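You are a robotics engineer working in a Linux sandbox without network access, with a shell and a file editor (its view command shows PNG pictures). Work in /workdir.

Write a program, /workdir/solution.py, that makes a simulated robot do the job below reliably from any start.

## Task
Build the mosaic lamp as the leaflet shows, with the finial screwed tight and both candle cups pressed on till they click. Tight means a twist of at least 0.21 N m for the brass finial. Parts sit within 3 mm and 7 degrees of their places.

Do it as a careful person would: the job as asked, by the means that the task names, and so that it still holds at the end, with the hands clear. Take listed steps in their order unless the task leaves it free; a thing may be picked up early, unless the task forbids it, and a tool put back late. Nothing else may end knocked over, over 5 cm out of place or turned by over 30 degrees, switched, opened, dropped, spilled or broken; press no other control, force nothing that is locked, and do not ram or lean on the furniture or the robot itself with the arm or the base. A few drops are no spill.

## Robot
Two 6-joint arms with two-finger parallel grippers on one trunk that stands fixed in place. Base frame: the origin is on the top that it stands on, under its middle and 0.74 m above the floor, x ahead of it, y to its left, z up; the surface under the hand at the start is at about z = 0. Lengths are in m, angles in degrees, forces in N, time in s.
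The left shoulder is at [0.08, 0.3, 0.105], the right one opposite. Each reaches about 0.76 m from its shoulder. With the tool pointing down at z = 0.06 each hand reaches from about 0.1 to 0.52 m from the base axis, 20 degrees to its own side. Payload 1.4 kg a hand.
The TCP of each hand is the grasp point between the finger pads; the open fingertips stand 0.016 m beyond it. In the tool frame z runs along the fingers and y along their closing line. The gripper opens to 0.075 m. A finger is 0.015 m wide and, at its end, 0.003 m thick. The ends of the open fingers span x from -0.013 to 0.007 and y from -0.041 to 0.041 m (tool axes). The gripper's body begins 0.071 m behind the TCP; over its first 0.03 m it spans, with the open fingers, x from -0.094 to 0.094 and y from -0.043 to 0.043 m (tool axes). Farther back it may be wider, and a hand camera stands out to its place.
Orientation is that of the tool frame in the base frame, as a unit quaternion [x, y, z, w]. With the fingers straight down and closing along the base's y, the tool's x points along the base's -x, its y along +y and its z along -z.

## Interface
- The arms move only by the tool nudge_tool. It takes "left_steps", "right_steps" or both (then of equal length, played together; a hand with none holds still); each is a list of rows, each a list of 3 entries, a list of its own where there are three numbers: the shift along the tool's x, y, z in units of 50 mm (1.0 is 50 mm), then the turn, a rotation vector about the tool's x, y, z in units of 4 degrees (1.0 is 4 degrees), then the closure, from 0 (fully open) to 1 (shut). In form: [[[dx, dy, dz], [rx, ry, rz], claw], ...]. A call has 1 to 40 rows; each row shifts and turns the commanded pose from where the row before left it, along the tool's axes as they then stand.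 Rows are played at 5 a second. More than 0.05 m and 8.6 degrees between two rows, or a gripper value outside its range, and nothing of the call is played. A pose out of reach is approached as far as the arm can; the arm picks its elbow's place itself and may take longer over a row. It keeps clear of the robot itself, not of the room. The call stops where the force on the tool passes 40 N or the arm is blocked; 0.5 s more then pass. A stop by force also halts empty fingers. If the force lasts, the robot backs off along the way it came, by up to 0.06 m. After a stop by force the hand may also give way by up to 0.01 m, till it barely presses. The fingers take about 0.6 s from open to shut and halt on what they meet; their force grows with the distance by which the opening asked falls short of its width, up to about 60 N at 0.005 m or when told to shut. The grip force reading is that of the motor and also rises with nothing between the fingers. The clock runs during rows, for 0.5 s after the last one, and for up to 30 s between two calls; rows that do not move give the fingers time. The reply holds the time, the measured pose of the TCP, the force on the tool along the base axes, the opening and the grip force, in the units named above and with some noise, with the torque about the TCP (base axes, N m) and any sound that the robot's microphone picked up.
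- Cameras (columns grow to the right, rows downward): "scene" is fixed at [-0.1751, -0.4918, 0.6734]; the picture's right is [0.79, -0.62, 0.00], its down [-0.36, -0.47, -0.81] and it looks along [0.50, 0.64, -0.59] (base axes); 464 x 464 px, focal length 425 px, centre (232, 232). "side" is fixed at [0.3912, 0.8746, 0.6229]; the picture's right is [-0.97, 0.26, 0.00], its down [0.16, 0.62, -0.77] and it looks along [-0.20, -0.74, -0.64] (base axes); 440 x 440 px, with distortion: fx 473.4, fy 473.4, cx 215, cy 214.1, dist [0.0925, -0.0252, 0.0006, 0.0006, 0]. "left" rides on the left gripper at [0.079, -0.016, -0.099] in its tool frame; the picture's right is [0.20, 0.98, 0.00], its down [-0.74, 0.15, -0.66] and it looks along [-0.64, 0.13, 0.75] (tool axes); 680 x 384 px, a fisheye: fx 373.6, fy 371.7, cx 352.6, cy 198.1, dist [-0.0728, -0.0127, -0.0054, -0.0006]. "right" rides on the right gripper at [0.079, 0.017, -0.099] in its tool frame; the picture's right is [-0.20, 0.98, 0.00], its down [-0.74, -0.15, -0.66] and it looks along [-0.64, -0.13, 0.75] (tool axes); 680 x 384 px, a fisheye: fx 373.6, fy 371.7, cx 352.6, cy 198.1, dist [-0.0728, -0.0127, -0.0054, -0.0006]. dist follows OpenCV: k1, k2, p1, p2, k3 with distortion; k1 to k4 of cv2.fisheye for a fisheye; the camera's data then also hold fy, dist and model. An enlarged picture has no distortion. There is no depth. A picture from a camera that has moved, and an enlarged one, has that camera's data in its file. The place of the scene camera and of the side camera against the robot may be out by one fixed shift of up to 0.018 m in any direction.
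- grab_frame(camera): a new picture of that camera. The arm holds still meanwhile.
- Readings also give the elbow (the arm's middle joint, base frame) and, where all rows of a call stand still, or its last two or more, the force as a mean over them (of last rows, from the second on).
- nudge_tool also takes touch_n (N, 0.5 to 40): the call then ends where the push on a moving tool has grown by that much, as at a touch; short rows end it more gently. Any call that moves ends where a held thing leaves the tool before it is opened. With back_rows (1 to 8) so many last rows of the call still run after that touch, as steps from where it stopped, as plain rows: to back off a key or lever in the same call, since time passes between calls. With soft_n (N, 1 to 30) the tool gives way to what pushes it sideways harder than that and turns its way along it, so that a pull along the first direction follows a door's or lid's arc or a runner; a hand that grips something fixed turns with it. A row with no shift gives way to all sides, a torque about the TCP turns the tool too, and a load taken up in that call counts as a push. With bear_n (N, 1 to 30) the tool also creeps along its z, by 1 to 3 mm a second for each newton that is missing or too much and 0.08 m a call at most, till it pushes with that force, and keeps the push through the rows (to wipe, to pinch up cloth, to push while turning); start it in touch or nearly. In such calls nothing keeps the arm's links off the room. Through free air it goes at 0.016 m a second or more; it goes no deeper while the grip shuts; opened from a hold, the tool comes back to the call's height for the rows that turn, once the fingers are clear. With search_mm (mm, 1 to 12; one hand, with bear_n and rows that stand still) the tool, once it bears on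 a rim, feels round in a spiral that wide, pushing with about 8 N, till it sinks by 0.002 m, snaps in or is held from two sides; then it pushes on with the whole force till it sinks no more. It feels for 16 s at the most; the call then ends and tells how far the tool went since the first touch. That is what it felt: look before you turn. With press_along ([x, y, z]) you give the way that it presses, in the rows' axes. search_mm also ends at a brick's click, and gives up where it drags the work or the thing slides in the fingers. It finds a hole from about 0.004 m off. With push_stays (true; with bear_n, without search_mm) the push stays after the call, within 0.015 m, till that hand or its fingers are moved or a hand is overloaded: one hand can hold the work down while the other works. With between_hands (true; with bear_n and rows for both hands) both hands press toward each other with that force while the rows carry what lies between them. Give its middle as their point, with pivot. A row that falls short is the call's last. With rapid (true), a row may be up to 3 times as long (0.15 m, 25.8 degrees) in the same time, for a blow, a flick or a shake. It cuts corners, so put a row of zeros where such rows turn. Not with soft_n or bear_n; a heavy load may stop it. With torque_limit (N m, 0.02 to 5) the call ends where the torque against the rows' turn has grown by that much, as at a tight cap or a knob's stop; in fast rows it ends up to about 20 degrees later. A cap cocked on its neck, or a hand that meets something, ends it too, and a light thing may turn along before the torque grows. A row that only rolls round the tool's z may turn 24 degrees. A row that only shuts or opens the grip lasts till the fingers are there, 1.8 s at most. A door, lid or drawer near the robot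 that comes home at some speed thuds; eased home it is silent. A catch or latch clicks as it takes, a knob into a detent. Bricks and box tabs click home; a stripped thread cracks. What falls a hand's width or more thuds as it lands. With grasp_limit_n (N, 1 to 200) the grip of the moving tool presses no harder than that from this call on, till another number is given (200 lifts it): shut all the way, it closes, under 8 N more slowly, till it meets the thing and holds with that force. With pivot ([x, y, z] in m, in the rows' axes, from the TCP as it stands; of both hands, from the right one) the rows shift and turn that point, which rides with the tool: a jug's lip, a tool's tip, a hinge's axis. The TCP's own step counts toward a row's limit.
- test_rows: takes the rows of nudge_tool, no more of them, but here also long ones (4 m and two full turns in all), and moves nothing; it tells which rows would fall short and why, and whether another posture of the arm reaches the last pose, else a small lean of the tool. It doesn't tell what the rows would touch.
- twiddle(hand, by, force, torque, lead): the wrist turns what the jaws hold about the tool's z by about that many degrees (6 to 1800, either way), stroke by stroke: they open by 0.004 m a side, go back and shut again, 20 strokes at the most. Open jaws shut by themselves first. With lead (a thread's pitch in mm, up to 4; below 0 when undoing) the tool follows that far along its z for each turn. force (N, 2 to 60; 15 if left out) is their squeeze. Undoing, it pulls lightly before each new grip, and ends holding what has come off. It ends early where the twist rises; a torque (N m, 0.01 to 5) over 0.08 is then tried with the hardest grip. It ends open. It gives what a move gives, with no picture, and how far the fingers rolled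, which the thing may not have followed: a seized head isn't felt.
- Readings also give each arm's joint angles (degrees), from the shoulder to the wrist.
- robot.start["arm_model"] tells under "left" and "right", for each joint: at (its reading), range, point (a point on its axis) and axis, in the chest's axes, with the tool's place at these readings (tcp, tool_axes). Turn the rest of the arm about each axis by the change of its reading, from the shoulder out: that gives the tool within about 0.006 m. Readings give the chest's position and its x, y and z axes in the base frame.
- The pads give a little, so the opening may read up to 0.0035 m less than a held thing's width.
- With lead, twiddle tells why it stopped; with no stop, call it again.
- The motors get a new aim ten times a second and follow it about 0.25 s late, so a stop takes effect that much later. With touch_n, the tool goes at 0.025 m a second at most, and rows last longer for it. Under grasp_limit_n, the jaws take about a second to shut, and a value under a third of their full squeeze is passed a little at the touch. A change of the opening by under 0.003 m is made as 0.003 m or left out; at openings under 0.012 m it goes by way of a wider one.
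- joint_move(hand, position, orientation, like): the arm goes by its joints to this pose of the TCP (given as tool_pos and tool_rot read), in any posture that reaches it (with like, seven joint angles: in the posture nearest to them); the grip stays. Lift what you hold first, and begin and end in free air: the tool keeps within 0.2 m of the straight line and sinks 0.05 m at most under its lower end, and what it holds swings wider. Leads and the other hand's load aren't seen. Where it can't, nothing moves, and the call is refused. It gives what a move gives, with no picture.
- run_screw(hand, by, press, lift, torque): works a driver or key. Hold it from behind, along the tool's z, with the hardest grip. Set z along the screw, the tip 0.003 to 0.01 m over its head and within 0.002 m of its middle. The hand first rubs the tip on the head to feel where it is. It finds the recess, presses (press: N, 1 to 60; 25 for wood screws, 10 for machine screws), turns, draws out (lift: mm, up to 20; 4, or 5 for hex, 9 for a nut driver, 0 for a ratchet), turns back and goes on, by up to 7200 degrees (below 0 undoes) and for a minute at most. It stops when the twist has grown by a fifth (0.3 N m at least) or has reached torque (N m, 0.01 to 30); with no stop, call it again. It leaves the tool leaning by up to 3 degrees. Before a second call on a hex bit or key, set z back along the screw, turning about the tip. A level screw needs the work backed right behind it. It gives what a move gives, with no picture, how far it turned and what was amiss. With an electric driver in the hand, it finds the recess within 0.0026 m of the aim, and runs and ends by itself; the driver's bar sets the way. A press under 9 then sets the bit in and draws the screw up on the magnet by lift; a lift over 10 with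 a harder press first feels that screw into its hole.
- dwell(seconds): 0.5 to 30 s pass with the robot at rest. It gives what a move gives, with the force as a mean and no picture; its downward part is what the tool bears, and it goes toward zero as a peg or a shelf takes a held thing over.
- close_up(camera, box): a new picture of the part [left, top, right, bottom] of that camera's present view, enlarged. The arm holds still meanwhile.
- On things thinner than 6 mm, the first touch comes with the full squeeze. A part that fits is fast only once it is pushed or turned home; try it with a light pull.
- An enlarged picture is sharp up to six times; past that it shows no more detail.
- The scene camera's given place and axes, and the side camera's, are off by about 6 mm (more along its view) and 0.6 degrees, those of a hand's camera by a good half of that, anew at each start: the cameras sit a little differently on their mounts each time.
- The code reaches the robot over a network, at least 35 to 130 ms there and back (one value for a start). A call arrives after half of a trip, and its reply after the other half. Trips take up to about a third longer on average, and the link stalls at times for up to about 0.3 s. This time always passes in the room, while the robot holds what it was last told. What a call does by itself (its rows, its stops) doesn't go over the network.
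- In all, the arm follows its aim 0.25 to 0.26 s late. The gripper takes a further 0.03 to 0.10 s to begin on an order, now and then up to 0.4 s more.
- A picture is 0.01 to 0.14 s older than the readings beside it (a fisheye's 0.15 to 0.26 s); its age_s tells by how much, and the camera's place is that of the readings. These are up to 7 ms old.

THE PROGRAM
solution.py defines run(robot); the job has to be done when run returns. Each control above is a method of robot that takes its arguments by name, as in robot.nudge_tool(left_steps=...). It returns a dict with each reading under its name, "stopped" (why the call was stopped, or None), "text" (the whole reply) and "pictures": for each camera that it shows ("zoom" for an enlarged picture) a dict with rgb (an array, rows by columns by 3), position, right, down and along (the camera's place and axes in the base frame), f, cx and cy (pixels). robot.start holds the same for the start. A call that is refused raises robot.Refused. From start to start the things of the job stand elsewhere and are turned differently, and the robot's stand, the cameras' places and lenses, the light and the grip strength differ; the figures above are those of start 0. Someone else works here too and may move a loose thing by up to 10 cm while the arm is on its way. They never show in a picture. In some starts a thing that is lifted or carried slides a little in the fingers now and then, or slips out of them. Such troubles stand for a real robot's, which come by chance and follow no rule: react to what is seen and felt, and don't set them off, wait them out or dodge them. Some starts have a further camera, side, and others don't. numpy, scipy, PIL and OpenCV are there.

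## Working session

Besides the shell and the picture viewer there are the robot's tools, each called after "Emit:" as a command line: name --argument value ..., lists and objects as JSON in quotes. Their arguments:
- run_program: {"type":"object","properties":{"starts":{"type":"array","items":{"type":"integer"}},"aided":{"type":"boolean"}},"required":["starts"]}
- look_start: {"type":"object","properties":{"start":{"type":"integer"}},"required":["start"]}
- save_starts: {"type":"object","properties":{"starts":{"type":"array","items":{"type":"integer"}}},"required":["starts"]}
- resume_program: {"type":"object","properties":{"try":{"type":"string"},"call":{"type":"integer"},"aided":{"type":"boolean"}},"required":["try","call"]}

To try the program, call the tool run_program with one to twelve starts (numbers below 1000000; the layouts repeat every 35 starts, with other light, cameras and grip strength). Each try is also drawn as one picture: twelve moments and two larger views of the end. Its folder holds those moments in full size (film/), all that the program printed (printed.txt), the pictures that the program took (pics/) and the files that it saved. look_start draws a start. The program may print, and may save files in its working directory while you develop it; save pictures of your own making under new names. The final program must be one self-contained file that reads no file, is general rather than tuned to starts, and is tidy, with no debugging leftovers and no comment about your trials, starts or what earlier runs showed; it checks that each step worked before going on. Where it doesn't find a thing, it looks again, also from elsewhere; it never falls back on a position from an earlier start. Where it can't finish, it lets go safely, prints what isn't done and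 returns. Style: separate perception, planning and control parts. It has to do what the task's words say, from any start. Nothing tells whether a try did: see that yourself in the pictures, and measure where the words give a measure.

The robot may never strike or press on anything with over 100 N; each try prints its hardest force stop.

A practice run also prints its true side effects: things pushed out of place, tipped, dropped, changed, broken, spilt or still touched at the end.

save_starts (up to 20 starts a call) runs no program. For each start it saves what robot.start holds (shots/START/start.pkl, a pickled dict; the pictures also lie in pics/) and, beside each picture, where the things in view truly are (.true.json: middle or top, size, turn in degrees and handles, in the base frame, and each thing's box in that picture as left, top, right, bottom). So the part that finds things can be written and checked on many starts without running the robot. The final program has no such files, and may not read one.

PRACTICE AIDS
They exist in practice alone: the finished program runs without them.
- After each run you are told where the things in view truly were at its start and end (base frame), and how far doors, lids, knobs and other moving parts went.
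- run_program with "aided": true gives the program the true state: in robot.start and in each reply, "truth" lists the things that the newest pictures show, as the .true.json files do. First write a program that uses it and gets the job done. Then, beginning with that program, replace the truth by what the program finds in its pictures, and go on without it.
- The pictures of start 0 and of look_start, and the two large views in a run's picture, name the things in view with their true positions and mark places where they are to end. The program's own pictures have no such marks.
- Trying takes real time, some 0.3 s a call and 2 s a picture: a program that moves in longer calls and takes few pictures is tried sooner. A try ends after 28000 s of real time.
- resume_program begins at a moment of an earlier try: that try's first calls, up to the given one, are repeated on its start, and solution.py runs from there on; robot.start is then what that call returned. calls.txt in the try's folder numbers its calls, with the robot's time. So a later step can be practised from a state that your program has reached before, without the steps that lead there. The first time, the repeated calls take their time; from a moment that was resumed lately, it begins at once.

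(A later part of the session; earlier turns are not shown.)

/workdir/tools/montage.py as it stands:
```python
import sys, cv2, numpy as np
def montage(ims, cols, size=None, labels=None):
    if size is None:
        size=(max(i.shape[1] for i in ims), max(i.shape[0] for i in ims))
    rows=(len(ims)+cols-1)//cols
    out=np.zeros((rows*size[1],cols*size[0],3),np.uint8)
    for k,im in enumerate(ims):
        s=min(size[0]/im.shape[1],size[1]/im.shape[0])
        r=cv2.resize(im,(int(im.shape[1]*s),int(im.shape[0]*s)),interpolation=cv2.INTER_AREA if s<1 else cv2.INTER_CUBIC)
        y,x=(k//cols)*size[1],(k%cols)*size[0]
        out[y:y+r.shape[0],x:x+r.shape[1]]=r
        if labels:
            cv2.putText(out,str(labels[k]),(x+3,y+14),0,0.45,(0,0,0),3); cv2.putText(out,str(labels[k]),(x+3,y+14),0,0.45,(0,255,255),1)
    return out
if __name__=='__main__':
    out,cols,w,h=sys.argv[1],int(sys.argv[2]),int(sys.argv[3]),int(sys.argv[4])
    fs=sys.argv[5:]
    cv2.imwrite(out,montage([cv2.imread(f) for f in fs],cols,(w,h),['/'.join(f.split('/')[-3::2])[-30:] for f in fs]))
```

```bash
cd /workdir && cat src/38_scene.py src/50_plan.py
```

```text
# ======================================================================================
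# Perception: where the parts are
# ======================================================================================

TRAY_FLOOR = 4 * MM
TABLE_SPOTS = np.array(list(product(np.arange(0.06, 0.56, SEARCH_CELL),
                                    np.arange(-0.72, 0.73, SEARCH_CELL), [TRAY_FLOOR])))
SURE_SCORE, GOOD_SCORE, FAINT_SCORE = 0.55, 0.42, 0.3


@dataclass(eq=False)
class Part:
    kind: str
    mark: Mark = None         # None while the part is in a hand or its place is not known
    built_in: bool = False

    @property
    def shape(self):
        return SHAPES[self.kind]


@dataclass(eq=False)
class Look:
    """A picture, its view, and the shapes of the hand and its load in the camera's frame."""
    picture: Picture
    view: View
    hand_shapes: list
    sighted: set = field(default_factory=set)


class Scene:
    """Keeps the parts' places up to date from the looks that it is given."""

    def __init__(self, kinds):
        self.estimate = Estimate()
        self.parts = [Part(kind) for kind in kinds]
        self.work_area = []
        self.stem_yaw = 0.0
        self.trial = self.estimate.new_unknowns([3 * MM] * 3 + [0.1 * DEG, 0.1 * DEG, 5 * DEG])

    def first(self, kind):
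        return next(part for part in self.parts if part.kind == kind)

    def known(self):
        return [part for part in self.parts if part.mark]

    def place(self, part):
        return self.estimate.place(part.mark)

    def assume(self, part, at, across, height, tilt):
        """Starts a part's place afresh from a guess and its sigmas."""
        yaw = 5 * DEG if part.shape.turn_period else 1e-4
        part.mark = self.estimate.new_mark(at, [across, across, height, tilt, tilt, yaw])

    def screens(self, look, part, seen):
        """All that may hide some of a part with this pose in the camera's frame."""
        def cone(shape, at):
            rays = unit(apply(at, shape.hull))
            middle = unit(rays.mean(0))
            return middle, np.arccos((rays @ middle).min())

        back, found = inverse(self.estimate.camera(look.view)), list(look.hand_shapes)
        middle, width = cone(part.shape, seen)
        for other in self.known():
            at = back @ self.place(other)
            other_middle, other_width = cone(other.shape, at)
            if other is not part and middle @ other_middle > np.cos(width + other_width):
                found.append((other.shape, at))
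        return found

    def fit(self, look, part, least_seen, slack=0.0):
        """Fits a part near where it is expected; None if too little of it would be in view."""
        guess, spread = self.estimate.expect(look.view, part.mark)
        if look.picture.shows(apply(guess, part.shape.hull)).mean() < 0.8 * least_seen:
            return None
        reach = min(2.5 * np.sqrt(spread[0, 0] + spread[1, 1]), 0.025) + slack
        spread = 3 * spread + covariance(MM + slack / 2, 0.3 * DEG)
        fit = fit_shape(look.picture, part.shape, guess, spread,
                        self.screens(look, part, guess), reach)
        if fit: dev_fit(look, part.kind, fit, self.estimate.surprise(look.view, part.mark, fit))  #DEV
        return fit if fit and fit.seen > least_seen else None

    def keep(self, look, part, fit):
        self.estimate.add(look.view, part.mark, fit)
        look.sighted.add(part)

    def calibrate(self, look):
        """Refines the estimate by the parts that the look shows where they are expected."""
        def coverage(part):
            seen = self.estimate.predict(look.view, part.mark)[0]
            return look.picture.shows(apply(seen, part.shape.hull), 20).mean() - length(seen[:3, 3])

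        for part in sorted(set(self.known()) - look.sighted, key=coverage, reverse=True):
            fit = self.fit(look, part, 0.3 if part.built_in else 0.5)
            if (fit and fit.score > GOOD_SCORE
                    and self.estimate.surprise(look.view, part.mark, fit) < 5):
                self.keep(look, part, fit)

    def calibrate_fingers(self, look, opening):
        fit = fit_fingers(look.picture, look.view.hand, opening)
        if fit: dev_fit(look, "fingers", fit, self.estimate.surprise(look.view, None, fit))  #DEV
        if fit and fit.score > 0.6:
            self.estimate.add(look.view, None, fit)

    def follow(self, look, part, slack):
        """Finds a part that may have shifted by up to slack; tells whether it did."""
        fit = self.fit(look, part, 0.08, slack)
        if not fit or fit.score < GOOD_SCORE:
            return False
        if self.estimate.surprise(look.view, part.mark, fit) > 4.5:
            self.assume(part, self.place(part), 0.01, 2 * MM, 0.5 * DEG)
        self.keep(look, part, fit)
        return True

    def candidates(self, look, kind):
        """Poses at which a look seems to show such a part standing, the likeliest first."""
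        camera = self.estimate.camera(look.view)
        spots = TABLE_SPOTS - UP * (TRAY_FLOOR if kind == "foot" else 0)
        spots = spots[np.linalg.norm(spots - camera[:3, 3], axis=1) < 0.48]
        fits = [self.fit(look, Part(kind, Mark(at, self.trial)), 0.6 if kind == "foot" else 0.8)
                for at in likely_places(look.picture, camera, kind, spots, self.is_vacant)]
        fits = [fit for fit in fits if fit and fit.score > FAINT_SCORE]
        return [camera @ fit.pose for fit in sorted(fits, key=lambda fit: -fit.score)]

    def confirm(self, look, part, at, height):
        """Takes a candidate for the part if a close look bears it out; height is its z's sigma."""
        seen = inverse(self.estimate.camera(look.view)) @ at
        fit = fit_shape(look.picture, part.shape, seen, covariance(4 * MM, DEG),
                        self.screens(look, part, seen), 2 * MM)
        if fit: dev_fit(look, "new " + part.kind, fit, 0)  #DEV
        if not fit or fit.score < (GOOD_SCORE if part.kind == "foot" else SURE_SCORE):
            return False
        floor = 0 if part.kind == "foot" else TRAY_FLOOR
        self.assume(part, pose([*at[:2, 3], floor], UP * yaw_of(at)), 0.05, height, 0.1 * DEG)
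        if self.estimate.surprise(look.view, part.mark, fit) > 6:
            part.mark = None
            return False
        self.keep(look, part, fit)
        return True

    def measure_stem(self, look):
        """Finds how the square stem is turned; tells whether the look shows that clearly."""
        foot, camera = self.first("foot"), self.estimate.camera(look.view)
        upright, shoulder = camera[2, :3], apply(self.place(foot), UP * SHOULDER_HEIGHT)
        spread = covariance(2 * MM, 0.3 * DEG)
        spread[3:, 3:] += np.outer(upright, upright) * (10 * DEG) ** 2
        screens = self.screens(look, foot, inverse(camera) @ self.place(foot))
        best = best_of(fit_shape(look.picture, SHOULDER, inverse(camera) @ pose(shoulder, UP * yaw),
                                 spread, screens, 2 * MM) for yaw in np.arange(0, 90, 7.5) * DEG)
        if best: dev_fit(look, "stem", best, wrap(yaw_of(camera @ best.pose), 90 * DEG) / DEG)  #DEV
        if not best or best.score < GOOD_SCORE:
            return False
        self.stem_yaw = wrap(yaw_of(camera @ best.pose), 90 * DEG)
        dev_say("stem", self.stem_yaw / DEG, best.score)  #DEV
        return True

    def is_vacant(self, point, radius):
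        """Whether something round could stand there beside the known parts."""
        return all(length((apply(self.place(part), solid.origin) - point)[:2])
                   > 0.8 * (radius + solid.radius)
                   for part in self.known() if self.place(part)[2, 3] < 0.02
                   for solid in part.shape.solids if isinstance(solid, Lathe))

    def measure_grip(self, look, part, grip):
        """The pose of a held part in the tool's frame, from a guess; None if it isn't seen."""
        mount = self.estimate.mount(look.view.hand)
        seen, screens = inverse(mount) @ grip, look.hand_shapes[:1]
        for reach in (6 * MM, 0, 0):
            fit = fit_shape(look.picture, part.shape, seen, covariance(3 * MM, 4 * DEG), screens, reach)
            if fit is None:
                return None
            seen = fit.pose
        dev_fit(look, "held " + part.kind, fit, 0)  #DEV
        return mount @ seen if fit.score > GOOD_SCORE else None


# ======================================================================================
# Planning: what goes where, how it is held, and the way there
# ======================================================================================

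@dataclass(frozen=True)
class Hold:
    """How a kind of part is held, in mm above its bottom, and how hard, in N."""
    width: float
    pinch: float      # where the pads touch it
    tips: float       # how low the fingertips go
    force: float


HOLDS = {"bell": Hold(56, 5.5, 1.5, 30), "blue bead": Hold(42, 17, 7, 25),
         "collar": Hold(34, 6, 1.5, 25), "bracket": Hold(27, 8, 2, 40),
         "red bead": Hold(31, 12, 4, 25), "finial": Hold(28, 11, 2.5, 25),
         "cup": Hold(56, 21, 12, 40), "candle": Hold(36, 23, 14, 12),
         "shade": Hold(58, 34, 24, 12)}


@dataclass(frozen=True)
class Step:
    """A step of the leaflet.  Its part goes on the base part, in whose frame (mm) its bottom
    first meets the base at height `entry` and comes to rest at height `seat`."""
    part: int
    base: int
    entry: float
    seat: float
    x: float = 0.0

    @property
    def rise(self):
        return (self.entry - self.seat) * MM

    @property
    def hover(self):
        """How far over its seat the part is held for the camera to see both it and the base."""
        return self.rise + (0.015 if KINDS[self.base] == "foot" else 0.027)


KINDS = ("foot", "bell", "blue bead", "collar", "bracket", "red bead", "finial",
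         "cup", "cup", "candle", "candle", "shade", "shade")
STEPS = (Step(1, 0, 159, 29), Step(2, 0, 159, 61), Step(3, 0, 159, 95), Step(4, 0, 159, 107),
         Step(5, 0, 159, 123), Step(6, 0, 159, 147),
         Step(7, 4, 21.5, 12, -PEG_X), Step(8, 4, 21.5, 12, PEG_X),
         Step(9, 7, 20, 16), Step(10, 8, 20, 16), Step(11, 7, 48, 20), Step(12, 8, 48, 20))

# Postures of the left arm, in degrees; the right arm mirrors them.
SURVEY = ((-50, -10, 0, -5, 10, 0), (-65, -40, 30, -15, 20, -110), (-20, -35, 25, -15, 30, -105),
          (35, 10, -20, -10, 20, -110), (-35, 5, -10, -20, -30, 95), (45, -25, 10, -10, -10, 105),
          (45, -30, 20, -25, -25, 110))
PARKED = (25, -25, 10, -5, 0, 0)
PICK_HOVER = 0.055
TILTS = np.arange(-30, 31, 5) * DEG
PRESSING_TILTS = np.array([11, 14, 17]) * DEG     # these put the wrist right above the part
HEADINGS = np.arange(-180, 180, 10) * DEG
SIDES = unit(np.array([side for side in product((-1.0, 0, 1), repeat=3) if any(side)]))


def posture(hand, degrees):
    mirror = 1 if hand == "left" else -1
    return np.array(degrees) * DEG * [mirror, 1, 1, 1, mirror, mirror]


def clear_opening(kind):
    return min(HOLDS[kind].width * MM + 0.014, OPEN)


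def leaning(tilt, heading):
    """The axes of a tool that points down.  With tilt above 0 its camera is low."""
    return Rotation.from_euler("yz", [np.pi - tilt, heading]).as_matrix()


def grasp(kind, tilt, heading):
    """The tool's pose in an upright part's frame."""
    hold, turn = HOLDS[kind], leaning(tilt, heading)
    pad_x = -2.0 if tilt < 0 else 0.0
    corner = (7 + pad_x) * abs(np.sin(tilt))
    pad = np.array([pad_x, 0, 16 - (hold.pinch - hold.tips - corner) / np.cos(tilt)])
    return pose((UP * hold.pinch - turn @ pad) * MM, turn)


class Body:
    """The room that a hand takes up, with what it carries: convex pieces in the tool's frame."""

    def __init__(self, opening, load=None):
        half = opening / 2 / MM
        levels = ((16, 3), (3, 5), (-12, 7.3), (-30, 15), (-49, 23), (-60, 23))
        pieces = [[(x, side * (half + y), z) for z, thick in pair
                   for x in (7.5, 0.82 * z - 20.5) for y in (0, thick)]
                  for pair in zip(levels, levels[1:]) for side in (-1, 1)]
        pieces += [list(product(*box)) for box in (
            ((-94, 9), (-half - 34, half + 34), (-58, -78)), ((-94, 4), (-45, 45), (-78, -110)),
            ((-80, -8), (-36, 36), (-110, -200)), ((-10, 75), (-22, 22), (-108, -128)),
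            ((68, 102), (-34, 34), (-90, -128)))]
        pieces = [np.array(piece) * MM for piece in pieces]
        self.bulk = np.vstack(pieces[6:])
        if load is not None:
            pieces.append(load)
        self.corners = np.vstack(pieces)
        self.bounds = np.array([(piece @ SIDES.T).max(0) for piece in pieces])

    def distances(self, tool, points):
        """How far the fingertips, and all the rest, are from the nearest point."""
        local = apply(inverse(tool), points)
        local = local[((local > self.corners.min(0) - 0.04) & (local < self.corners.max(0) + 0.04)).all(1)]
        gaps = ((local @ SIDES.T)[:, None] - self.bounds).max(2).min(0, initial=0.04)
        return gaps[:4].min(), gaps[4:].min()


def solid_points(kind):
    """Points that fill out a part, in its frame."""
    points = SHAPES[kind].hull
    if kind == "foot":
        extra = product((-4, 4), (-4, 4), range(30, 160, 6))
    elif kind == "bracket":
        extra = [(side * x, y, np.interp(x, (22, 33, 42, 58), (12, 24, 24, 10)))
                 for side in (-1, 1) for x in range(14, 68, 4) for y in (-4, 4)]
    else:
        extra = [(0, 0, SHAPES[kind].height / MM)]
    points = np.vstack([points, np.array(list(extra)) * MM])
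    return points[np.unique((points / (4 * MM)).round(), axis=0, return_index=True)[1]]


class Room:
    """What a hand has to keep clear of: the parts, the robot's own bases and mast, and
    whatever else may stand on the table beyond the parts, like the leaflet behind the lamp."""

    def __init__(self, scene):
        self.estimate = scene.estimate
        ring = np.array([(np.cos(a), np.sin(a), 0) for a in np.arange(0, 360, 20) * DEG])
        left, right = (apply(self.estimate.base(hand), ARM_BASE[hand]) * [1, 1, 0] for hand in HANDS)
        posts = [centre + radius * ring + UP * z
                 for centre, radius, height in ((left, 0.06, 0.16), (right, 0.06, 0.16),
                                                ((left + right) / 2 - [0.06, 0, 0], 0.04, 0.5))
                 for z in np.arange(0, height, 0.025)]
        self.points = np.vstack(posts + [apply(scene.place(part), solid_points(part.kind))
                                         for part in scene.known()])
        self.outward, self.border = ring, (np.reshape(scene.work_area, (-1, 3)) @ ring.T).max(0, initial=-1)

    def without(self, point, radius):
        """This room with nothing within the radius of the upright line through the point."""
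        room = copy(self)
        room.points = self.points[np.linalg.norm((self.points - point)[:, :2], axis=1) > radius]
        return room

    def clearances(self, body, tool):
        bulk = apply(tool, body.bulk)
        beyond = bulk @ self.outward.T - self.border - 0.065
        ground = np.maximum(np.clip(1.4 * beyond.max(1), 0.014, 0.12),
                            np.clip(1.4 * beyond[:, 0], 0, 0.28) * (self.border[0] > 0))
        tips, rest = body.distances(tool, self.points)
        return tips, min(rest, (bulk[:, 2] - ground).min())

    def ease(self, hand, tool, lifts, body):
        """How well a hand can work straight above a pose; below 0 it can't, near 1 is best."""
        poses = [moved(tool, UP * lift) for lift in lifts]
        slack = min(joint_room(self.estimate.joints(hand, at)) for at in poses) / DEG - 1
        if slack < 0:
            return -1.0
        tips, rest = np.min([self.clearances(body, at) for at in poses], axis=0) / MM - (0.5, 2)
        if min(tips, rest) < 0:
            return -1.0
        return slack / (slack + 2) * tips / (tips + 1) * rest / (rest + 2)

    def raised(self, hand, joints, height):
        """The joints with the TCP raised to this height, leaning outward as far as that takes."""
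        tool = tool_pose(hand, joints)
        tool[2, 3] = max(tool[2, 3], height)
        for _ in range(12):
            found = joints_for(hand, tool)
            if found is None:
                return joints
            excess = found[3] - max(JOINT_HIGH[3] - 2 * DEG, joints[3])
            if excess < 0.05 * DEG:
                break
            tool = moved(tool, 0, -0.7 * excess * arm_chain(hand, found)[2][3])
        return np.clip(found, JOINT_LOW + DEG, JOINT_HIGH - DEG)

    def route(self, hand, start, goal, body):
        """Joint waypoints up, across and down, no higher than is needed to pass clear."""
        def gap(joints):
            return min(self.clearances(body, self.estimate.tool(hand, joints)))

        wanted, best = min(0.03, gap(start) - 2 * MM, gap(goal) - 2 * MM), None
        low, high = (tool_pose(hand, end)[2, 3] for end in (start, goal))
        for height in max(low, high) + np.arange(0, 0.25, 0.025):
            up, down = ([self.raised(hand, end, z) for z in np.linspace(level, height, 5)]
                        for end, level in ((start, low), (goal, high)))
            across = np.linspace(up[-1], down[-1], 25)
            needed = np.interp(np.arange(25), (0, 5, 19, 24), (wanted, 0.03, 0.03, wanted))
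            spare = min(gap(joints) - need for joints, need in zip(across, needed))
            if best is None or spare > best[0]:
                best = spare, up + down[::-1]
            if spare >= 0:
                break
        return best[1]


@dataclass
class Plan:
    hand: str
    pick: np.ndarray      # the tool's pose when it takes the part
    place: np.ndarray     # and when the part is seated
    ease: float


def plan_transfer(room, kind, source, target, rise):
    """The best way to bring a part from its pose to the target, which it enters from `rise` above."""
    body, shape = Body(clear_opening(kind)), SHAPES[kind]
    around = room.without(source[:3, 3], HOLDS[kind].width / 2 * MM + 1.5 * MM)
    best = None
    for hand, tilt in product(HANDS, PRESSING_TILTS if kind in ("finial", "cup") else TILTS):
        grasps = [grasp(kind, tilt, heading) for heading in HEADINGS]
        places = np.array([around.ease(hand, target @ g, np.linspace(rise, 0, 3), body)
                           for g in grasps])
        if places.max() < (best.ease if best else 0):
            continue
        picks = np.array([around.ease(hand, source @ g, (0, PICK_HOVER), body) for g in grasps])
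        ease = np.outer(picks.clip(0), places.clip(0)) / (1 + 8 * (tilt - 12 * DEG) ** 2)
        if kind == "finial":
            ease *= min((places > 0.1).sum() / 18, 1)
        if shape.turn_period:
            ease[abs(wrap(np.subtract.outer(HEADINGS, HEADINGS), shape.turn_period)) > DEG] = 0
        i, j = np.unravel_index(ease.argmax(), ease.shape)
        if ease[i, j] > (best.ease if best else 0):
            best = Plan(hand, source @ grasps[i], target @ grasps[j], ease[i, j])
            best.dbg = (hand, round(tilt / DEG), round(picks[i], 2), round(places[j], 2))  #DEV
    return best


def plan_views(room, point, hands=HANDS):
    """Hands and tool poses that look at a point from different sides, the easiest first."""
    body, views = Body(OPEN), []
    for hand, tilt, heading in product(hands, (15 * DEG, 30 * DEG), HEADINGS[::2]):
        tool = pose(point, leaning(tilt, heading)) @ pose((-0.01, 0, -0.085))
        views.append((room.ease(hand, tool, (0, -0.015), body), heading, hand, tool))
    taken = []
    for ease, heading, hand, tool in sorted(views, key=lambda view: -view[0]):
        if ease > 0.1 and all(abs(wrap(heading - other)) > 30 * DEG for other in taken):
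            taken.append(heading)
            yield hand, tool


def turning_range(room, hand, target, grip, rise, opening):
    """The least and the greatest yaw to which a hand can turn a part that it holds at target."""
    def limit(way):
        for yaw in way * np.arange(0, 240, 5) * DEG:
            tool = moved(target, 0, UP * (yaw + way * 5 * DEG)) @ inverse(grip)
            if room.ease(hand, tool, (0, rise), body) < 0.1:
                break
        return yaw

    body = Body(opening)
    return limit(-1), limit(1)
```

```bash
cd /workdir && cat src/60_control.py src/65_skills.py
```

```text
# ======================================================================================
# Control: one arm
# ======================================================================================

class Trouble(Exception):
    """Something did not go as planned."""


class Arm:
    """Moves one arm by true poses.  `pose` is that of the held part, or else of the tool."""
    FRICTION_LAG = np.array([0.15, 0.2, 0.2, 0.12, 0.22, 0.2]) * DEG
    STIFFNESS = np.array([80.0, 80, 80, 10, 10, 10])

    def __init__(self, robot, hand, estimate, reply):
        self.robot, self.hand, self.estimate = robot, hand, estimate
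        self.lens = Picture(robot.start["pictures"][hand])
        self.heard = ""
        self.note(reply)
        self.command, self.aim = tool_pose(hand, self.joints), self.joints
        self.trim, self.trend = np.zeros(6), np.zeros(6)
        self.closure = 0.0
        self.part, self.grip = None, np.eye(4)
        self.view, self.has_moved = None, True

    def note(self, reply):
        """Takes in a reply's readings; the tool's pose refines the coarser joint angles."""
        read = {key[len(self.hand) + 1:]: value for key, value in reply.items()
                if key.startswith(self.hand + "_")}
        signs = [-1, 1, 1, 1, 1, 1] if self.hand == "left" else [1, 1, 1, 1, -1, -1]
        joints = (np.delete(read["joint angles"], 2) - [0, 0, 90, 90, 90, 0]) * signs * DEG
        tool = pose(read["tool_pos"], Rotation.from_quat(read["tool_rot"]).as_matrix())
        weights = np.array([5, 5, 5, 0.7, 0.7, 0.7])
        self.joints = joints + np.linalg.lstsq(
            np.vstack([weights[:, None] * jacobian(self.hand, joints), np.eye(6)]),
            np.r_[weights * difference(tool, tool_pose(self.hand, joints)), np.zeros(6)])[0]
        self.opening = read["opening"]
        self.force, self.moment = np.array(read["contact_force"]), np.array(read["moment"])
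        self.heard += reply["text"]

    @property
    def tool(self):
        return self.estimate.tool(self.hand, self.joints, self.view)

    @property
    def pose(self):
        return self.tool @ self.grip

    def joints_at(self, goal):
        joints = self.estimate.joints(self.hand, goal @ inverse(self.grip), self.view)
        if joint_room(joints) < -1.5 * DEG:
            raise Trouble(f"a pose is out of the {self.hand} arm's reach")
        return joints

    def play(self, path, pushes=None, **options):
        """Sends a row for each set of joint angles, allowing for friction and for the push
        (force and torque at `pose`) that each row is to exert.  Tells whether all rows ran."""
        commands, self.has_moved = [], True
        for joints, push in zip(path, np.zeros((len(path), 6)) if pushes is None else pushes):
            self.trend = np.clip(self.trend + (joints - self.aim) / (0.2 * DEG), -1, 1)
            self.aim = joints
            reach = lever(tool_pose(self.hand, joints)[:3, :3] @ self.grip[:3, 3])
            strain = push @ reach @ jacobian(self.hand, joints) / self.STIFFNESS
            joints = joints + self.trim + self.FRICTION_LAG * self.trend + strain
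            commands.append(tool_pose(self.hand, np.clip(joints, JOINT_LOW, JOINT_HIGH)))
        for first in range(0, len(commands), 40):
            poses = [self.command] + commands[first:first + 40]
            steps = [difference(inverse(a) @ b, np.eye(4)) for a, b in zip(poses, poses[1:])]
            rows = [[(step[:3] / 0.05).tolist(), (step[3:] / (4 * DEG)).tolist(), self.closure]
                    for step in steps]
            reply = self.robot.nudge_tool(**{self.hand + "_steps": rows}, **options)
            self.note(reply)
            self.command = poses[-1]
            dev_move(self, reply)  #DEV
            if reply["stopped"] or "out of reach" in reply["text"]:
                self.command, self.aim = tool_pose(self.hand, self.joints), self.joints
                if "left the tool" in reply["text"]:
                    self.part, self.grip = None, np.eye(4)
                    raise Trouble("the part slipped out of the fingers")
                return False
        return True

    def follow(self, waypoints, stride):
        """Goes through joint waypoints by up to `stride` a row, starting and ending gently."""
        dense = np.vstack([np.linspace(a, b, 20) for a, b in zip([self.aim] + waypoints, waypoints)])
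        tools = [tool_pose(self.hand, joints) for joints in dense]
        steps = np.array([difference(a, b) for a, b in zip(tools, tools[:1] + tools)])
        rows = np.cumsum(np.maximum(np.linalg.norm(steps[:, :3], axis=1) / stride,
                                    np.linalg.norm(steps[:, 3:], axis=1) / (7.3 * DEG)))
        paces = np.r_[0.4, np.ones(max(int(np.ceil(rows[-1] - 1.1)), 0)), 0.5, 0.2]
        marks = np.cumsum(paces) / paces.sum() * rows[-1]
        if not self.play(np.array([np.interp(marks, rows, angles) for angles in dense.T]).T):
            raise Trouble(f"the {self.hand} arm was stopped on its way")

    def glide(self, goal, stride=0.012):
        """Goes straight to a pose."""
        start = self.estimate.tool(self.hand, self.aim, self.view) @ self.grip
        way = difference(goal, start)
        self.follow([self.joints_at(moved(start, share * way[:3], share * way[3:]))
                     for share in np.linspace(0.1, 1, 10)], stride)

    def sink(self, goal, steps):
        """Comes down to a pose in free air by small steps, making up what the soft joints lack."""
        for height in np.arange(steps)[::-1] * 3 * MM:
            self.glide(moved(goal, UP * height))
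            self.trim = np.clip(self.trim + 0.5 * (self.aim - self.joints), -2 * DEG, 2 * DEG)

    def rest(self):
        """Waits till the arm stands still."""
        for _ in range(4):
            before = self.joints
            self.play([self.aim])
            if abs(self.joints - before).max() < 0.12 * DEG:
                break

    def open(self, opening):
        self.closure, self.part, self.grip = 1 - opening / OPEN, None, np.eye(4)
        self.play([self.aim] * 2)

    def shut(self, force):
        self.closure = 1.0
        self.play([self.aim] * 3, grasp_limit_n=force)

    def sees(self, points):
        """Whether the points are near the camera and in its view."""
        seen = apply(inverse(self.tool @ self.estimate.mount(self.hand)), points)
        return self.lens.shows(seen).mean() > 0.7 and length(seen.mean(0)) < 0.3

    def look(self, points=None):
        """Takes a picture; given points in the room, an enlarged one of them where that helps."""
        if self.has_moved:
            self.rest()
            self.frame = None
            self.view, self.has_moved = self.estimate.new_view(self.hand, self.joints), False
        box = None if points is None else self.lens.box_round(
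            apply(inverse(self.estimate.camera(self.view)), points))
        if box:
            data = self.robot.close_up(camera=self.hand, box=box)["pictures"]["zoom"]
        else:
            data = self.frame = self.frame or self.robot.grab_frame(camera=self.hand)["pictures"][self.hand]
        tool = inverse(self.estimate.mount(self.hand))
        shapes = [(gripper_shape(self.opening), tool)]
        if self.part:
            shapes.append((self.part.shape, tool @ self.grip))
        return Look(Picture(data), self.view, shapes)


# ======================================================================================
# Control: joining a held part to the lamp
# ======================================================================================

def height_over(arm, target):
    return arm.pose[2, 3] - target[2, 3]


def feel_round(arm, middle, radius):
    """Spirals out and back, with a little twist if the part is not round."""
    swing = 5 * DEG if arm.part.shape.turn_period else 0
    arm.play([arm.joints_at(moved(
        middle, radius * np.sin(np.pi * s) ** 0.5 * np.array([np.cos(19 * s), np.sin(19 * s), 0]),
        UP * swing * np.sin(2 * np.pi * s))) for s in np.linspace(0, 1, 25)[1:]])


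def slide_on(arm, target):
    """Slides the held part down to its seat, feeling round where it catches."""
    stroke, catches = 9 * MM, 0
    while height_over(arm, target) > 1.2 * MM:
        aim = max(height_over(arm, target) - stroke, -2.5 * MM)
        arm.glide(moved(target, UP * aim), stroke / 3)
        dev_say("lower", aim / MM, difference(arm.pose, target) * DEV_UNITS, arm.force)  #DEV
        stroke = 14 * MM
        while (before := height_over(arm, target)) > max(aim + 3.5 * MM, 1.2 * MM):
            catches += 1
            if catches > 3:
                return before < 4 * MM  #DEV
                return False
            feel_round(arm, moved(target, UP * (before - 4 * MM)), catches * 1.5 * MM)
            dev_say("felt", difference(arm.pose, target) * DEV_UNITS, arm.force)  #DEV
            stroke = 9 * MM
            if height_over(arm, target) < before - 2 * MM:
                break
    return True


def press_on(arm, target):
    def say(s): dev_say(s, difference(arm.pose, target) * DEV_UNITS, arm.force, dev_truth("cup", target), dev_truth("bracket", target), dev_truth("foot", target))
    say("start"); arm.heard = ""
    for h in (10, 8, 6, 4, 2, 0):
        arm.glide(moved(target, UP * h * MM), 2 * MM); say(f"down {h}")
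        if height_over(arm, target) > h * MM + 3 * MM: break
    for force in range(3, 28, 3):
        goal = moved(target, UP * (height_over(arm, target)))
        arm.play([arm.joints_at(goal)] * 3, [(0, 0, -f, 0, 0, 0) for f in (force - 2, force - 1, force)])
        say(f"press {force}")
        if "snap" in arm.heard:
            break
    goal = moved(target, UP * (height_over(arm, target)))
    arm.play([arm.joints_at(goal)] * 4, [(0, 0, -f, 0, 0, 0) for f in np.linspace(force, 0, 5)[1:]])


def screw_on(arm, target, rise, turning):
    lo, hi = turning
    dev_say("range", lo / DEG, hi / DEG)
    def at(a,h): return moved(target,UP*h,UP*a)
    def turn(a,b,h0,h1,step=7,push=0,**k):
        n=max(1,int(np.ceil(abs(b-a)/step/DEG))); return arm.play([arm.joints_at(at(x,h)) for x,h in zip(np.linspace(a,b,n+1)[1:],np.linspace(h0,h1,n+1)[1:])],np.tile([0,0,-push,0,0,0],(n,1)),**k)
    def st(s,a): dev_say(s,difference(arm.pose,at(a,0))*DEV_UNITS,arm.force,arm.moment*100,arm.opening,dev_truth("finial",target),dev_truth("bracket",target),dev_truth("foot",target))
    turn(0,hi,rise+3*MM,rise+3*MM)
    arm.sink(at(hi,rise+2*MM),1)
    for h in (9,6,3):
        arm.glide(at(hi,h*MM)); st(f'down {h}',hi)
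        if height_over(arm,target)>h*MM+3*MM: break
    h=height_over(arm,target)
    for n in range(26):
        ok=turn(hi,lo,h,h-0.5*MM,push=2,torque_limit=0.12); st(f'turned {ok}',lo)
        if not ok: break
        h=height_over(arm,target)
        arm.closure=1-0.038/OPEN; arm.play([arm.aim]*2)
        turn(lo,hi,h,h,8)
        arm.look(np.vstack([apply(at(0,h),arm.part.shape.hull),apply(at(0,-0.03),arm.part.shape.hull)]))
        h=dev_truth("finial",target)[2]*MM-0.148
        arm.play([arm.joints_at(at(hi,h))]); arm.shut(8)
    a=wrap(yaw_of(arm.pose)-yaw_of(target)-(lo+hi)/2)+(lo+hi)/2; h=height_over(arm,target)
    arm.closure=1-0.038/OPEN; arm.play([arm.aim]*2); b=(lo+hi)/2+40*DEG; turn(a,b,h,h); arm.shut(40); st('regrip',b)
    for n in range(25):
        turn(b,b-3*DEG,h,h,1,push=2); b-=3*DEG; st('tighten',b)
        if abs(arm.moment[2])>0.33: break
    b=wrap(yaw_of(arm.pose)-yaw_of(target)); arm.play([arm.joints_at(at(b,h))]*2)
```

```bash
cd /workdir && cat src/80_job.py; cat tools/build.py; cat dev/shim.py; cat dev/x_go.py; cat dev/say.sh
```

```text
# ======================================================================================
# The job
# ======================================================================================

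class Job:
    def __init__(self, robot):
        self.scene = Scene(KINDS)
        reply = robot.dwell(seconds=1.0)
        self.arms = {hand: Arm(robot, hand, self.scene.estimate, reply) for hand in HANDS}
        self.arm = self.arms["left"]      # the arm at work; the other one keeps out of its way

    # ---- getting about ----

    def go(self, hand, joints):
        """Brings an arm to a posture over whatever is in the way, the other arm parked."""
        self.arm = self.arms[hand]
        for other in self.arms.values():
            if other is not self.arm:
                self.park(other)
        self.travel(self.arm, joints)

    def travel(self, arm, joints):
        load = apply(arm.grip, arm.part.shape.hull) if arm.part else None
        arm.view, arm.trim = None, arm.trim / 2
        arm.follow(Room(self.scene).route(arm.hand, arm.aim, joints, Body(arm.opening, load)),
                   0.025 if arm.part else 0.04)

    def park(self, arm):
        if abs(arm.aim - posture(arm.hand, PARKED)).max() > 3 * DEG:
            self.travel(arm, posture(arm.hand, PARKED))

    def hover(self, hand, tool, height=0.0):
        joints = self.scene.estimate.joints(hand, moved(tool, UP * height))
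        if joint_room(joints) < -DEG:
            raise Trouble(f"a pose is out of the {hand} arm's reach")
        self.go(hand, joints)

    # ---- finding the parts ----

    def scan(self, parts, height):
        """Looks for parts from where the arm is, checking each find in a close-up."""
        scene, look = self.scene, self.arm.look()
        scene.calibrate(look)
        failed = set()
        for part in parts:
            if part.mark or part.kind in failed:
                continue
            if not any(scene.confirm(self.arm.look(apply(at, part.shape.hull)), part, at, height)
                       for at in scene.candidates(look, part.kind)[:2]):
                failed.add(part.kind)
        return look

    def survey(self):
        """Looks the table over with both hands, finding the parts and calibrating the arms."""
        scene, looks = self.scene, []
        for hand in HANDS:
            for number, degrees in enumerate(SURVEY):
                self.go(hand, posture(hand, degrees))
                if number < 3:
                    scene.calibrate_fingers(self.arm.look(), self.arm.opening)
                looks.append(self.scan(scene.parts, 0.5 * MM))
        for look in looks:
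            scene.calibrate(look)
        scene.work_area = [scene.place(part)[:3, 3] for part in scene.known()]
        dev_scene(self)  #DEV

    def search(self, part):
        """Looks for a part from where the arm is, and then from all over."""
        part.mark = None
        self.scan([part], 3 * MM)
        for hand, degrees in product(sorted(HANDS, key=self.arm.hand.__ne__), SURVEY):
            if part.mark:
                dev_say("found", self.scene.place(part)[:3, 3] / MM)  #DEV
                return
            self.go(hand, posture(hand, degrees))
            self.scan([part], 3 * MM)
        if not part.mark:
            raise Trouble(f"the {part.kind} is nowhere to be seen")

    def look_at(self, points):
        """Gives close-ups of points: from where the arm is if it sees them, then from elsewhere."""
        if self.arm.sees(points):
            yield self.arm.look(points)
        for hand, tool in islice(plan_views(Room(self.scene), points.mean(0)), 3):
            self.hover(hand, tool)
            yield self.arm.look(points)

    def measure_stem(self):
        shoulder = self.scene.place(self.scene.first("foot")) @ pose(UP * SHOULDER_HEIGHT)
        if not any(map(self.scene.measure_stem, self.look_at(apply(shoulder, SHOULDER.solids[0].hull)))):
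            raise Trouble("the square stem is not to be made out")

    # ---- taking a part ----

    def target(self, step):
        """The upright pose in which a step's part is to rest."""
        base = self.scene.place(self.scene.parts[step.base])
        return pose(apply(base, np.array([step.x, 0, step.entry]) * MM) - UP * step.rise,
                    UP * (self.scene.stem_yaw + 90 * DEG))

    def plan(self, step):
        part = self.scene.parts[step.part]
        plan = plan_transfer(Room(self.scene), part.kind, self.scene.place(part),
                             self.target(step), step.hover)
        if plan is None:
            raise Trouble(f"no hand can bring the {part.kind} to its place")
        dev_say("plan", part.kind, *plan.dbg)  #DEV
        return plan

    def pick(self, step):
        scene, part = self.scene, self.scene.parts[step.part]
        if not part.mark:
            self.search(part)
        plan, expected = self.plan(step), scene.place(part)
        self.hover(plan.hand, plan.pick, PICK_HOVER)
        arm = self.arm
        if not scene.follow(arm.look(apply(expected, part.shape.hull)), part, 4 * MM):
            part.mark = None
            raise Trouble(f"the {part.kind} is not where it was")
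        shift, turn = difference(scene.place(part), expected).reshape(2, 3)
        tool = plan.pick = moved(plan.pick, shift, UP * turn[2])
        arm.open(clear_opening(part.kind))
        arm.sink(moved(tool, UP * 4 * MM), 2)
        arm.glide(tool, 3 * MM)
        grip = inverse(arm.tool) @ scene.place(part)
        arm.shut(HOLDS[part.kind].force)
        part.mark = None
        if abs(arm.opening - HOLDS[part.kind].width * MM + 2 * MM) > 5 * MM:
            raise Trouble(f"the fingers did not close on the {part.kind}")
        grip[1, 3] = 0
        arm.part, arm.grip = part, grip
        dev_say("shut", arm.opening, difference(arm.tool, tool) * DEV_UNITS)  #DEV
        arm.glide(moved(arm.pose, UP * PICK_HOVER))
        return plan

    # ---- putting it in its place ----

    def line_up(self, step):
        """Looks at the held part and its base; gives the pose in which it is to rest."""
        scene, arm, part = self.scene, self.arm, self.arm.part
        base = scene.parts[step.base]
        before = self.target(step)  #DEV
        if base.kind != "foot":
            scene.assume(base, scene.place(base), 0.5 * MM, 0.7 * MM, 0.5 * DEG)
            scene.calibrate(arm.look())
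        look = arm.look(np.vstack([apply(arm.pose, part.shape.solids[0].hull),
                                   apply(self.target(step), part.shape.solids[0].hull)]))
        grip = scene.measure_grip(look, part, arm.grip)
        if grip is None:
            raise Trouble(f"the {part.kind} does not sit in the fingers as it should")
        dev_say("grip", difference(grip, arm.grip) * DEV_UNITS, "opening", arm.opening)  #DEV
        arm.grip = grip
        seen = scene.follow(look, base, MM)
        target = self.target(step)
        dev_say("base", seen, difference(target, before) * DEV_UNITS, "from foot", difference(target, scene.place(scene.parts[0])) * DEV_UNITS, yaw_of(scene.place(base)) / DEG, "play", scene.estimate.values[look.view.play] / DEG * 10)  #DEV
        return pose(target[:3, 3], UP * (yaw_of(arm.pose) + wrap(
            yaw_of(target) - yaw_of(arm.pose), part.shape.turn_period or 1e-9)))

    def let_go(self, step, target):
        """Opens the fingers, draws back and checks that the part rests in its place."""
        scene, arm, part = self.scene, self.arm, self.scene.parts[step.part]
        rise = target[2, 3] + step.hover - arm.pose[2, 3]
        arm.open(clear_opening(part.kind))
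        scene.assume(part, target, 1.5 * MM, 2 * MM, DEG)
        arm.glide(moved(arm.tool, UP * rise))
        arm.open(OPEN)
        look = arm.look(apply(target, part.shape.hull))
        seen = scene.follow(look, part, 2 * MM)
        part.built_in = True
        scene.calibrate(look)
        dev_say("placed", seen, difference(scene.place(part), target) * DEV_UNITS, dev_truth(part.kind, target))  #DEV

    def build(self, step):
        kind = KINDS[step.part]
        if kind == "bracket":
            self.measure_stem()
        plan = self.pick(step)
        self.hover(plan.hand, plan.place, step.hover)
        arm, target = self.arm, self.line_up(step)
        above = moved(target, UP * (step.rise + 3 * MM))
        arm.sink(above, 4)
        dev_say("above", difference(arm.pose, above) * DEV_UNITS)  #DEV
        if kind == "finial":
            screw_on(arm, target, step.rise, turning_range(
                Room(self.scene), arm.hand, target, arm.grip, step.rise, clear_opening(kind)))
        elif kind == "cup":
            press_on(arm, target)
        elif not slide_on(arm, target):
            raise Trouble(f"the {kind} does not go down")
        self.let_go(step, target)

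    def carry_out(self, step):
        for _ in range(4):
            try:
                return self.build(step)
            except Trouble as trouble:
                dev_say("TROUBLE", trouble, dev_truth(KINDS[step.part], self.arm.tool))  #DEV
                if self.arm.part:
                    raise
                self.arm.open(OPEN)
        raise Trouble("too many")


def run(robot):
    job = Job(robot)
    job.survey()
    for step in STEPS:
        dev_checkpoint(job, step)  #DEV
        job.carry_out(step)
    job.park(job.arm)
"""build.py final | dev [extra.py] | resume RUN STEP extra.py"""
import sys,glob,pickle,zlib,base64
src=''.join(open(f).read() for f in sorted(glob.glob('/workdir/src/*.py'))); a=sys.argv[1:]
if a[0]=='final':
    out=''.join(l for l in src.splitlines(True) if '#DEV' not in l)
else:
    ck=None; extra=a[1:]
    if a[0]=='resume':
        n,b=pickle.load(open(f'/workdir/runs/{a[1]}/log.pkl','rb'))['ck'][int(a[2])]; ck=(int(a[2]),n,base64.b64encode(zlib.compress(b))); extra=a[3:]; print('resume at call',n)
    out=src+''.join(open(f).read() for f in extra)+f'\n_CK={ck!r}\n'+open('/workdir/dev/shim.py').read()
compile(out,'solution.py','exec'); open('/workdir/solution.py','w').write(out); print(len(out.splitlines()),'lines')

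# ---------------- dev shim ----------------
import pickle as _pk, io as _io, time as _time, traceback as _tb, zlib as _zl, base64 as _b64
DEV_UNITS=np.array([1e3,1e3,1e3,57.3,57.3,57.3]); _D=dict(calls=[],ev=[],n=0,t=0.,ck={},quiet=True)
np.set_printoptions(precision=1,suppress=True,linewidth=200)
def dev_say(*a):
    s=f"[{_D['n']} {_D['t']:.0f}s] "+' '.join(f'{x:.4g}' if isinstance(x,float) else str(x) for x in a); _D['ev'].append(('say',_D['n'],s))
    if not _D['quiet']: print(s)
def dev_fit(look,name,fit,sur):
    o,px,n,way,st,w=fit.dbg[:6]
    _D['ev'].append(('fit',getattr(look.picture,'call',-1),name,fit.score,fit.seen,sur,o.at(fit.pose)[0].astype(np.float32),w.astype(np.float16),fit.pose))
    if _D.get('live'): del fit.dbg
def dev_move(arm,reply):
    _D['ev'].append(('move',_D['n'],arm.hand,dict(cmd=arm.command,aim=arm.aim,q=arm.joints,trim=arm.trim,tool=arm.tool,grip=arm.grip,goal=arm.estimate.tool(arm.hand,arm.aim,arm.view))))
def dev_truth(kind,near):
    key={'blue bead':'blue eye','candle':'votive','shade':'mosaic shade'}.get(kind,kind)
    T=[t for t in (_D['calls'][-1][3].get('truth') or []) if key in t['name']]
    if not T: return ''
    t=min(T,key=lambda t:length(np.array(t['centre'])-near[:3,3])); return [round(t['centre'][0]*1e3),round(t['centre'][1]*1e3),round(t['foot_top_z'][0]*1e3),round(t['yaw']),t['tilt']]
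def dev_scene(job):
    sc=job.scene; est=sc.estimate
    dev_say('scene',*[f"{p.kind}:{(sc.place(p)[:3,3]/MM) if p.mark else None}" for p in sc.parts],'yaws',*[yaw_of(sc.place(p))/DEG for p in sc.known() if p.shape.turn_period])
    for h in HANDS:
        x=est.values[est.arms[h]]; dev_say(h,'off',x[:6]/DEG,'base',x[12:15]/MM,x[15:18]/DEG,'mount',x[18:21]/MM)
class _P(_pk.Pickler):
    def persistent_id(s,o):
        if isinstance(o,type) and globals().get(o.__name__) is o and o.__module__==Job.__module__: return o.__name__
        if isinstance(o,_Log): return '_robot'
class _U(_pk.Unpickler):
    def persistent_load(s,n): return _D['robot'] if n=='_robot' else globals()[n]
def dev_checkpoint(job,step):
    f=_io.BytesIO()
    for a in job.arms.values(): a.lens.rgb=None; a.heard=''; a.frame=None
    est=job.scene.estimate; S=est.spread; est.spread=None; _P(f).dump(job); est.spread=S
    _D['ck'][STEPS.index(step)]=(_D['n'],f.getvalue()); dev_say('== step',STEPS.index(step),KINDS[step.part],'real %.0f'%(_time.time()-_D['t0']))
_Pi=Picture.__init__
def _pinit(s,data): _Pi(s,data); s.call=_D['n']
Picture.__init__=_pinit
_KNOWN=('time','left','right','chest')
class _Log:
    def __init__(s,r): s._r=r; s.start=r.start; s.Refused=r.Refused; _D['calls'].append((_D['n'],'start',{},s._slim(r.start)))
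    def _slim(s,r): return {k:({c:{a:b for a,b in p.items() if a!='rgb'} for c,p in v.items()} if k=='pictures' else v) for k,v in r.items()}
    def __getattr__(s,name):
        def call(**k):
            _D['n']+=1
            try: r=getattr(s._r,name)(**k)
            except s.Refused as e: _D['calls'].append((_D['n'],name,k,{'refused':str(e)})); dev_say('REFUSED',name,str(e)); raise
            _D['calls'].append((_D['n'],name,k,s._slim(r))); _D['t']=r.get('time',_D['t'])
            odd=[l for l in r['text'].split('\n') if l and not l.startswith(_KNOWN)]
            if odd and name not in('grab_frame','close_up'): dev_say('TEXT',' | '.join(odd)[:260])
            return r
        return call
_run=run
def run(robot):
    _D['t0']=_time.time(); _D['live']=True
    if _CK: _D['n']=_CK[1]
    _D['robot']=R=_Log(robot)
    try:
        if _CK:
            job=_U(_io.BytesIO(_zl.decompress(_b64.b64decode(_CK[2])))).load(); job.scene.estimate.improve(); dev_resume(job,_CK[0])
        else: _run(R)
    except Exception: dev_say('EXC',_tb.format_exc()[-700:])
    _pk.dump({k:_D[k] for k in('calls','ev','ck')},open('log.pkl','wb')); S=[e[2] for e in _D['ev'] if e[0]=='say']; open('say.txt','w').write('\n'.join(S)+'\n'); print(S[-1][-300:],'| real %.0f s'%(_time.time()-_D['t0']))

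def dev_resume(job,k):
    for p in job.scene.parts[:k+1]: p.built_in=True
    for a in job.arms.values(): a.has_moved=True
    for step in STEPS[k:]:
        dev_checkpoint(job, step)
        job.carry_out(step)
    job.park(job.arm)
#!/bin/bash
# say.sh RUN [grep -v pattern]
grep -v "^ ${2:+\|$2}" /workdir/runs/$1/say.txt | sed 's/  */ /g; s/, /,/g; s/\[ /[/g; s/ \]/]/g; s/\. / /g; s/\.\]/]/g; s/ [0-9]*s\]/]/' | cut -c1-200
```

View /workdir/start0/pics/000_scene.png

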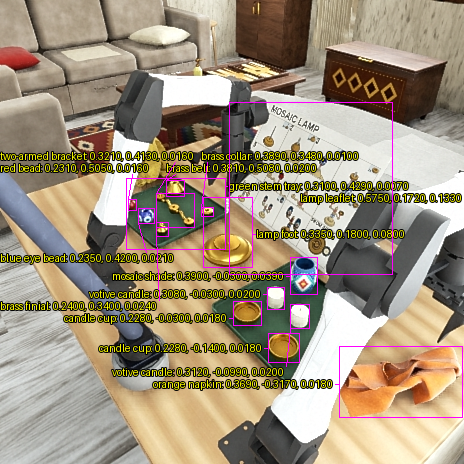

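```bash
cd /workdir && ls runs dev shots | head -120; cat dev/lib.py; cat dev/t_plan.py; cat dev/moves.py; cat dev/fits.py
```

```text
dev:
base0.py
e1.py
e2.py
e3.py
fing.py
fitk.py
fits.py
lib.py
moves.py
prof.py
prof2.py
prof3.py
rect.py
say.sh
sfm.py
shim.py
survey.py
t_det.py
t_map.py
t_plan.py
x_go.py
x_screw.py

runs:
003_start0
004_start1
004_start9
005_start9
006_start9
007_start1
007_start9
008_start1
008_start3
008_start4
008_start5
008_start7
008_start9
009_start3
010_start10
010_start3
010_start7
011_start7

shots:
0
1
10
11
12
13
14
15
16
17
18
19
2
20
21
22
23
24
25
26
27
28
29
3
30
31
32
33
34
35
36
37
38
39
4
5
6
7
8
9
import sys,glob,pickle; sys.path[:0]=['/workdir/tools','/workdir/dev']
from montage import montage
for _f in sorted(glob.glob('/workdir/src/*.py')): exec(compile(open(_f).read(),_f,'exec'))
np.set_printoptions(precision=2,suppress=True,linewidth=200)
def draw(pic,fits,S=1,crop=None,extra=()):
    im=cv2.resize(pic.rgb[...,::-1],None,fx=S,fy=S,interpolation=cv2.INTER_CUBIC); allp=[]
    for f in fits:
        if f is None: continue
        o,px,n,way,st,w=f.dbg[:6]; p=(o.at(f.pose)[0]+.5)*S-.5; allp.append(p)
        for a,b in zip(p,w): cv2.circle(im,tuple((a*16).astype(int)),14,(0,255,0) if b>.35 else (255,0,255),-1,cv2.LINE_AA,4)
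    for P in extra:
        for a in (pic.project(P)+.5)*S-.5: cv2.circle(im,tuple((a*16).astype(int)),14,(255,255,0),-1,cv2.LINE_AA,4)
    if crop and allp:
        p=np.vstack(allp); lo=np.maximum(p.min(0)-crop,0).astype(int); hi=(p.max(0)+crop).astype(int); im=im[lo[1]:hi[1],lo[0]:hi[0]]
    return im
_CK=None; exec(open('/workdir/dev/shim.py').read()); np.set_printoptions(precision=2)

_LOGS={}
def log_of(run):
    if run not in _LOGS:
        L=_LOGS[run]=pickle.load(open(f'/workdir/runs/{run}/log.pkl','rb')); L['C']={c[0]:c for c in L['calls']}
        ns=[c[0] for c in L['calls'] if c[1] in('grab_frame','close_up') and 'refused' not in c[3]]
        fs=sorted([f for f in glob.glob(f'/workdir/runs/{run}/pics/*.png') if '/000_' not in f],key=lambda f:int(f.split('/')[-1].split('_')[0]))
        L['pic']=dict(zip(ns,fs[-len(ns):]))
    return _LOGS[run]
def picture_of(run,n):
    L=log_of(run); c=L['C'][n]; d=dict(c[3]['pictures']['zoom' if c[1]=='close_up' else c[2]['camera']]); d['rgb']=cv2.imread(L['pic'][n])[...,::-1].copy(); p=Picture(d); p.call=n; return p
def job_of(run,step):
    _D['robot']=None; job=_U(_io.BytesIO(log_of(run)['ck'][step][1])).load(); job.scene.estimate.improve(); return job
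_JOBS={}
def context_of(run,n):
    """picture, true camera pose, hand screens"""
    L=log_of(run)
    if run not in _JOBS: _JOBS[run]=job_of(run,max(L['ck']))
    est=_JOBS[run].scene.estimate; h=L['C'][n][2]['camera']; q=[e[3]['q'] for e in L['ev'] if e[0]=='move' and e[2]==h and e[1]<n][-1]
    return picture_of(run,n), est.tool(h,q)@est.mount(h), [(gripper_shape([c[3][h+'_opening'] for c in L['calls'] if c[0]<=n and h+'_opening' in c[3]][-1]),inverse(est.mount(h)))]
exec(open('dev/lib.py').read())
import time
A=[(.335,.18),(.385,.52),(.235,.44),(.385,.36),(.31,.445),(.235,.525),(.235,.36),(.228,-.03),(.228,-.14),(.308,-.03),(.308,-.14),(.39,-.03),(.39,-.14)]
def mk(d,j4):
    sc=Scene(KINDS)
    for h in HANDS: sc.estimate.values[sc.estimate.arms[h][3]]=j4*DEG
    for p,xy in zip(sc.parts,A): sc.assume(p,pose([xy[0]+d[0],xy[1]+d[1],.004*(p.kind!='foot')],UP*np.pi/2),1,1,1)
    sc.work_area=[sc.place(p)[:3,3] for p in sc.parts]; return sc
if __name__=='__main__':
 for d in ((0,0),(-.05,-.25)):
    sc=mk(d,float(sys.argv[1]))
    for s in STEPS:
        p=sc.parts[s.part]; T=sc.place(sc.parts[s.base])@pose(np.array([s.x,0,s.seat])*MM); t=time.time()
        pl=plan_transfer(Room(sc),p.kind,sc.place(p),T,(s.entry-s.seat)*MM)
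        print(p.kind,pl and (pl.dbg,(sc.estimate.joints(pl.hand,pl.pick)/DEG).round(),(sc.estimate.joints(pl.hand,moved(pl.place,UP*((s.entry-s.seat)*MM+.015)))/DEG).round()),'%.1f s'%(time.time()-t)); sc.assume(p,T,1,1,1)
import sys; exec(open('/workdir/dev/lib.py').read())
L=pickle.load(open(f'/workdir/runs/{sys.argv[1]}/log.pkl','rb')); a,b=int(sys.argv[2]),int(sys.argv[3])
C={c[0]:c for c in L['calls']}
for e in L['ev']:
    if e[0]=='move' and a<=e[1]<=b:
        d=e[3]; h=e[2]; qc=joints_for(h,d['cmd']); r=C[e[1]][3]
        print(e[1],len(C[e[1]][2][h+'_steps']),'q',(d['q']/DEG).round(1),'cmd-q',(qc-d['q'])/DEG,'aim-q',(d['aim']-d['q'])/DEG,'F',r[h+'_contact_force'],'M',r[h+'_moment'])
"""fits.py out RUN call[,call...] [RUN calls ...] : pictures with logged fits"""
import sys; exec(open('/workdir/dev/lib.py').read())
import os
def shot(run,n,L={},marks=True):
    L[run]=log_of(run)
    f=L[run]['pic'][n]; im=cv2.imread(f); k=0
    for e in L[run]['ev']:
        if e[0]=='fit' and e[1]==n:
            if marks:
                for a,b in zip(e[6],e[7]): cv2.circle(im,tuple((a*16).astype(int)),14,(0,255,0) if b>.35 else (255,0,255),-1,cv2.LINE_AA,4)
            k+=1; cv2.putText(im,f'{n} {e[2]} {e[3]:.2f} {e[4]:.2f} {e[5]:.1f}',(4,16*k),0,.5,(0,0,0),3); cv2.putText(im,f'{n} {e[2]} {e[3]:.2f} {e[4]:.2f} {e[5]:.1f}',(4,16*k),0,.5,(255,255,255),1)
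    return im
def sheet(ims,out,H=420,W=1700):
    ims=[cv2.resize(i,(int(i.shape[1]*H/i.shape[0]),H),interpolation=cv2.INTER_AREA) for i in ims]; rows=[[]]
    for i in ims:
        if sum(j.shape[1] for j in rows[-1])+i.shape[1]>W: rows.append([])
        rows[-1].append(i)
    rows=[np.hstack(r) for r in rows]; w=max(r.shape[1] for r in rows)
    cv2.imwrite(out,np.vstack([np.pad(r,((0,0),(0,w-r.shape[1]),(0,0))) for r in rows]))
if __name__=='__main__' and sys.argv[0].endswith('fits.py'):
    a=sys.argv[2:]; sheet([shot(r,int(n),marks=not os.environ.get('PLAIN')) for r,ns in zip(a[::2],a[1::2]) for n in ns.split(',')],sys.argv[1],int(os.environ.get('H',420)))
```

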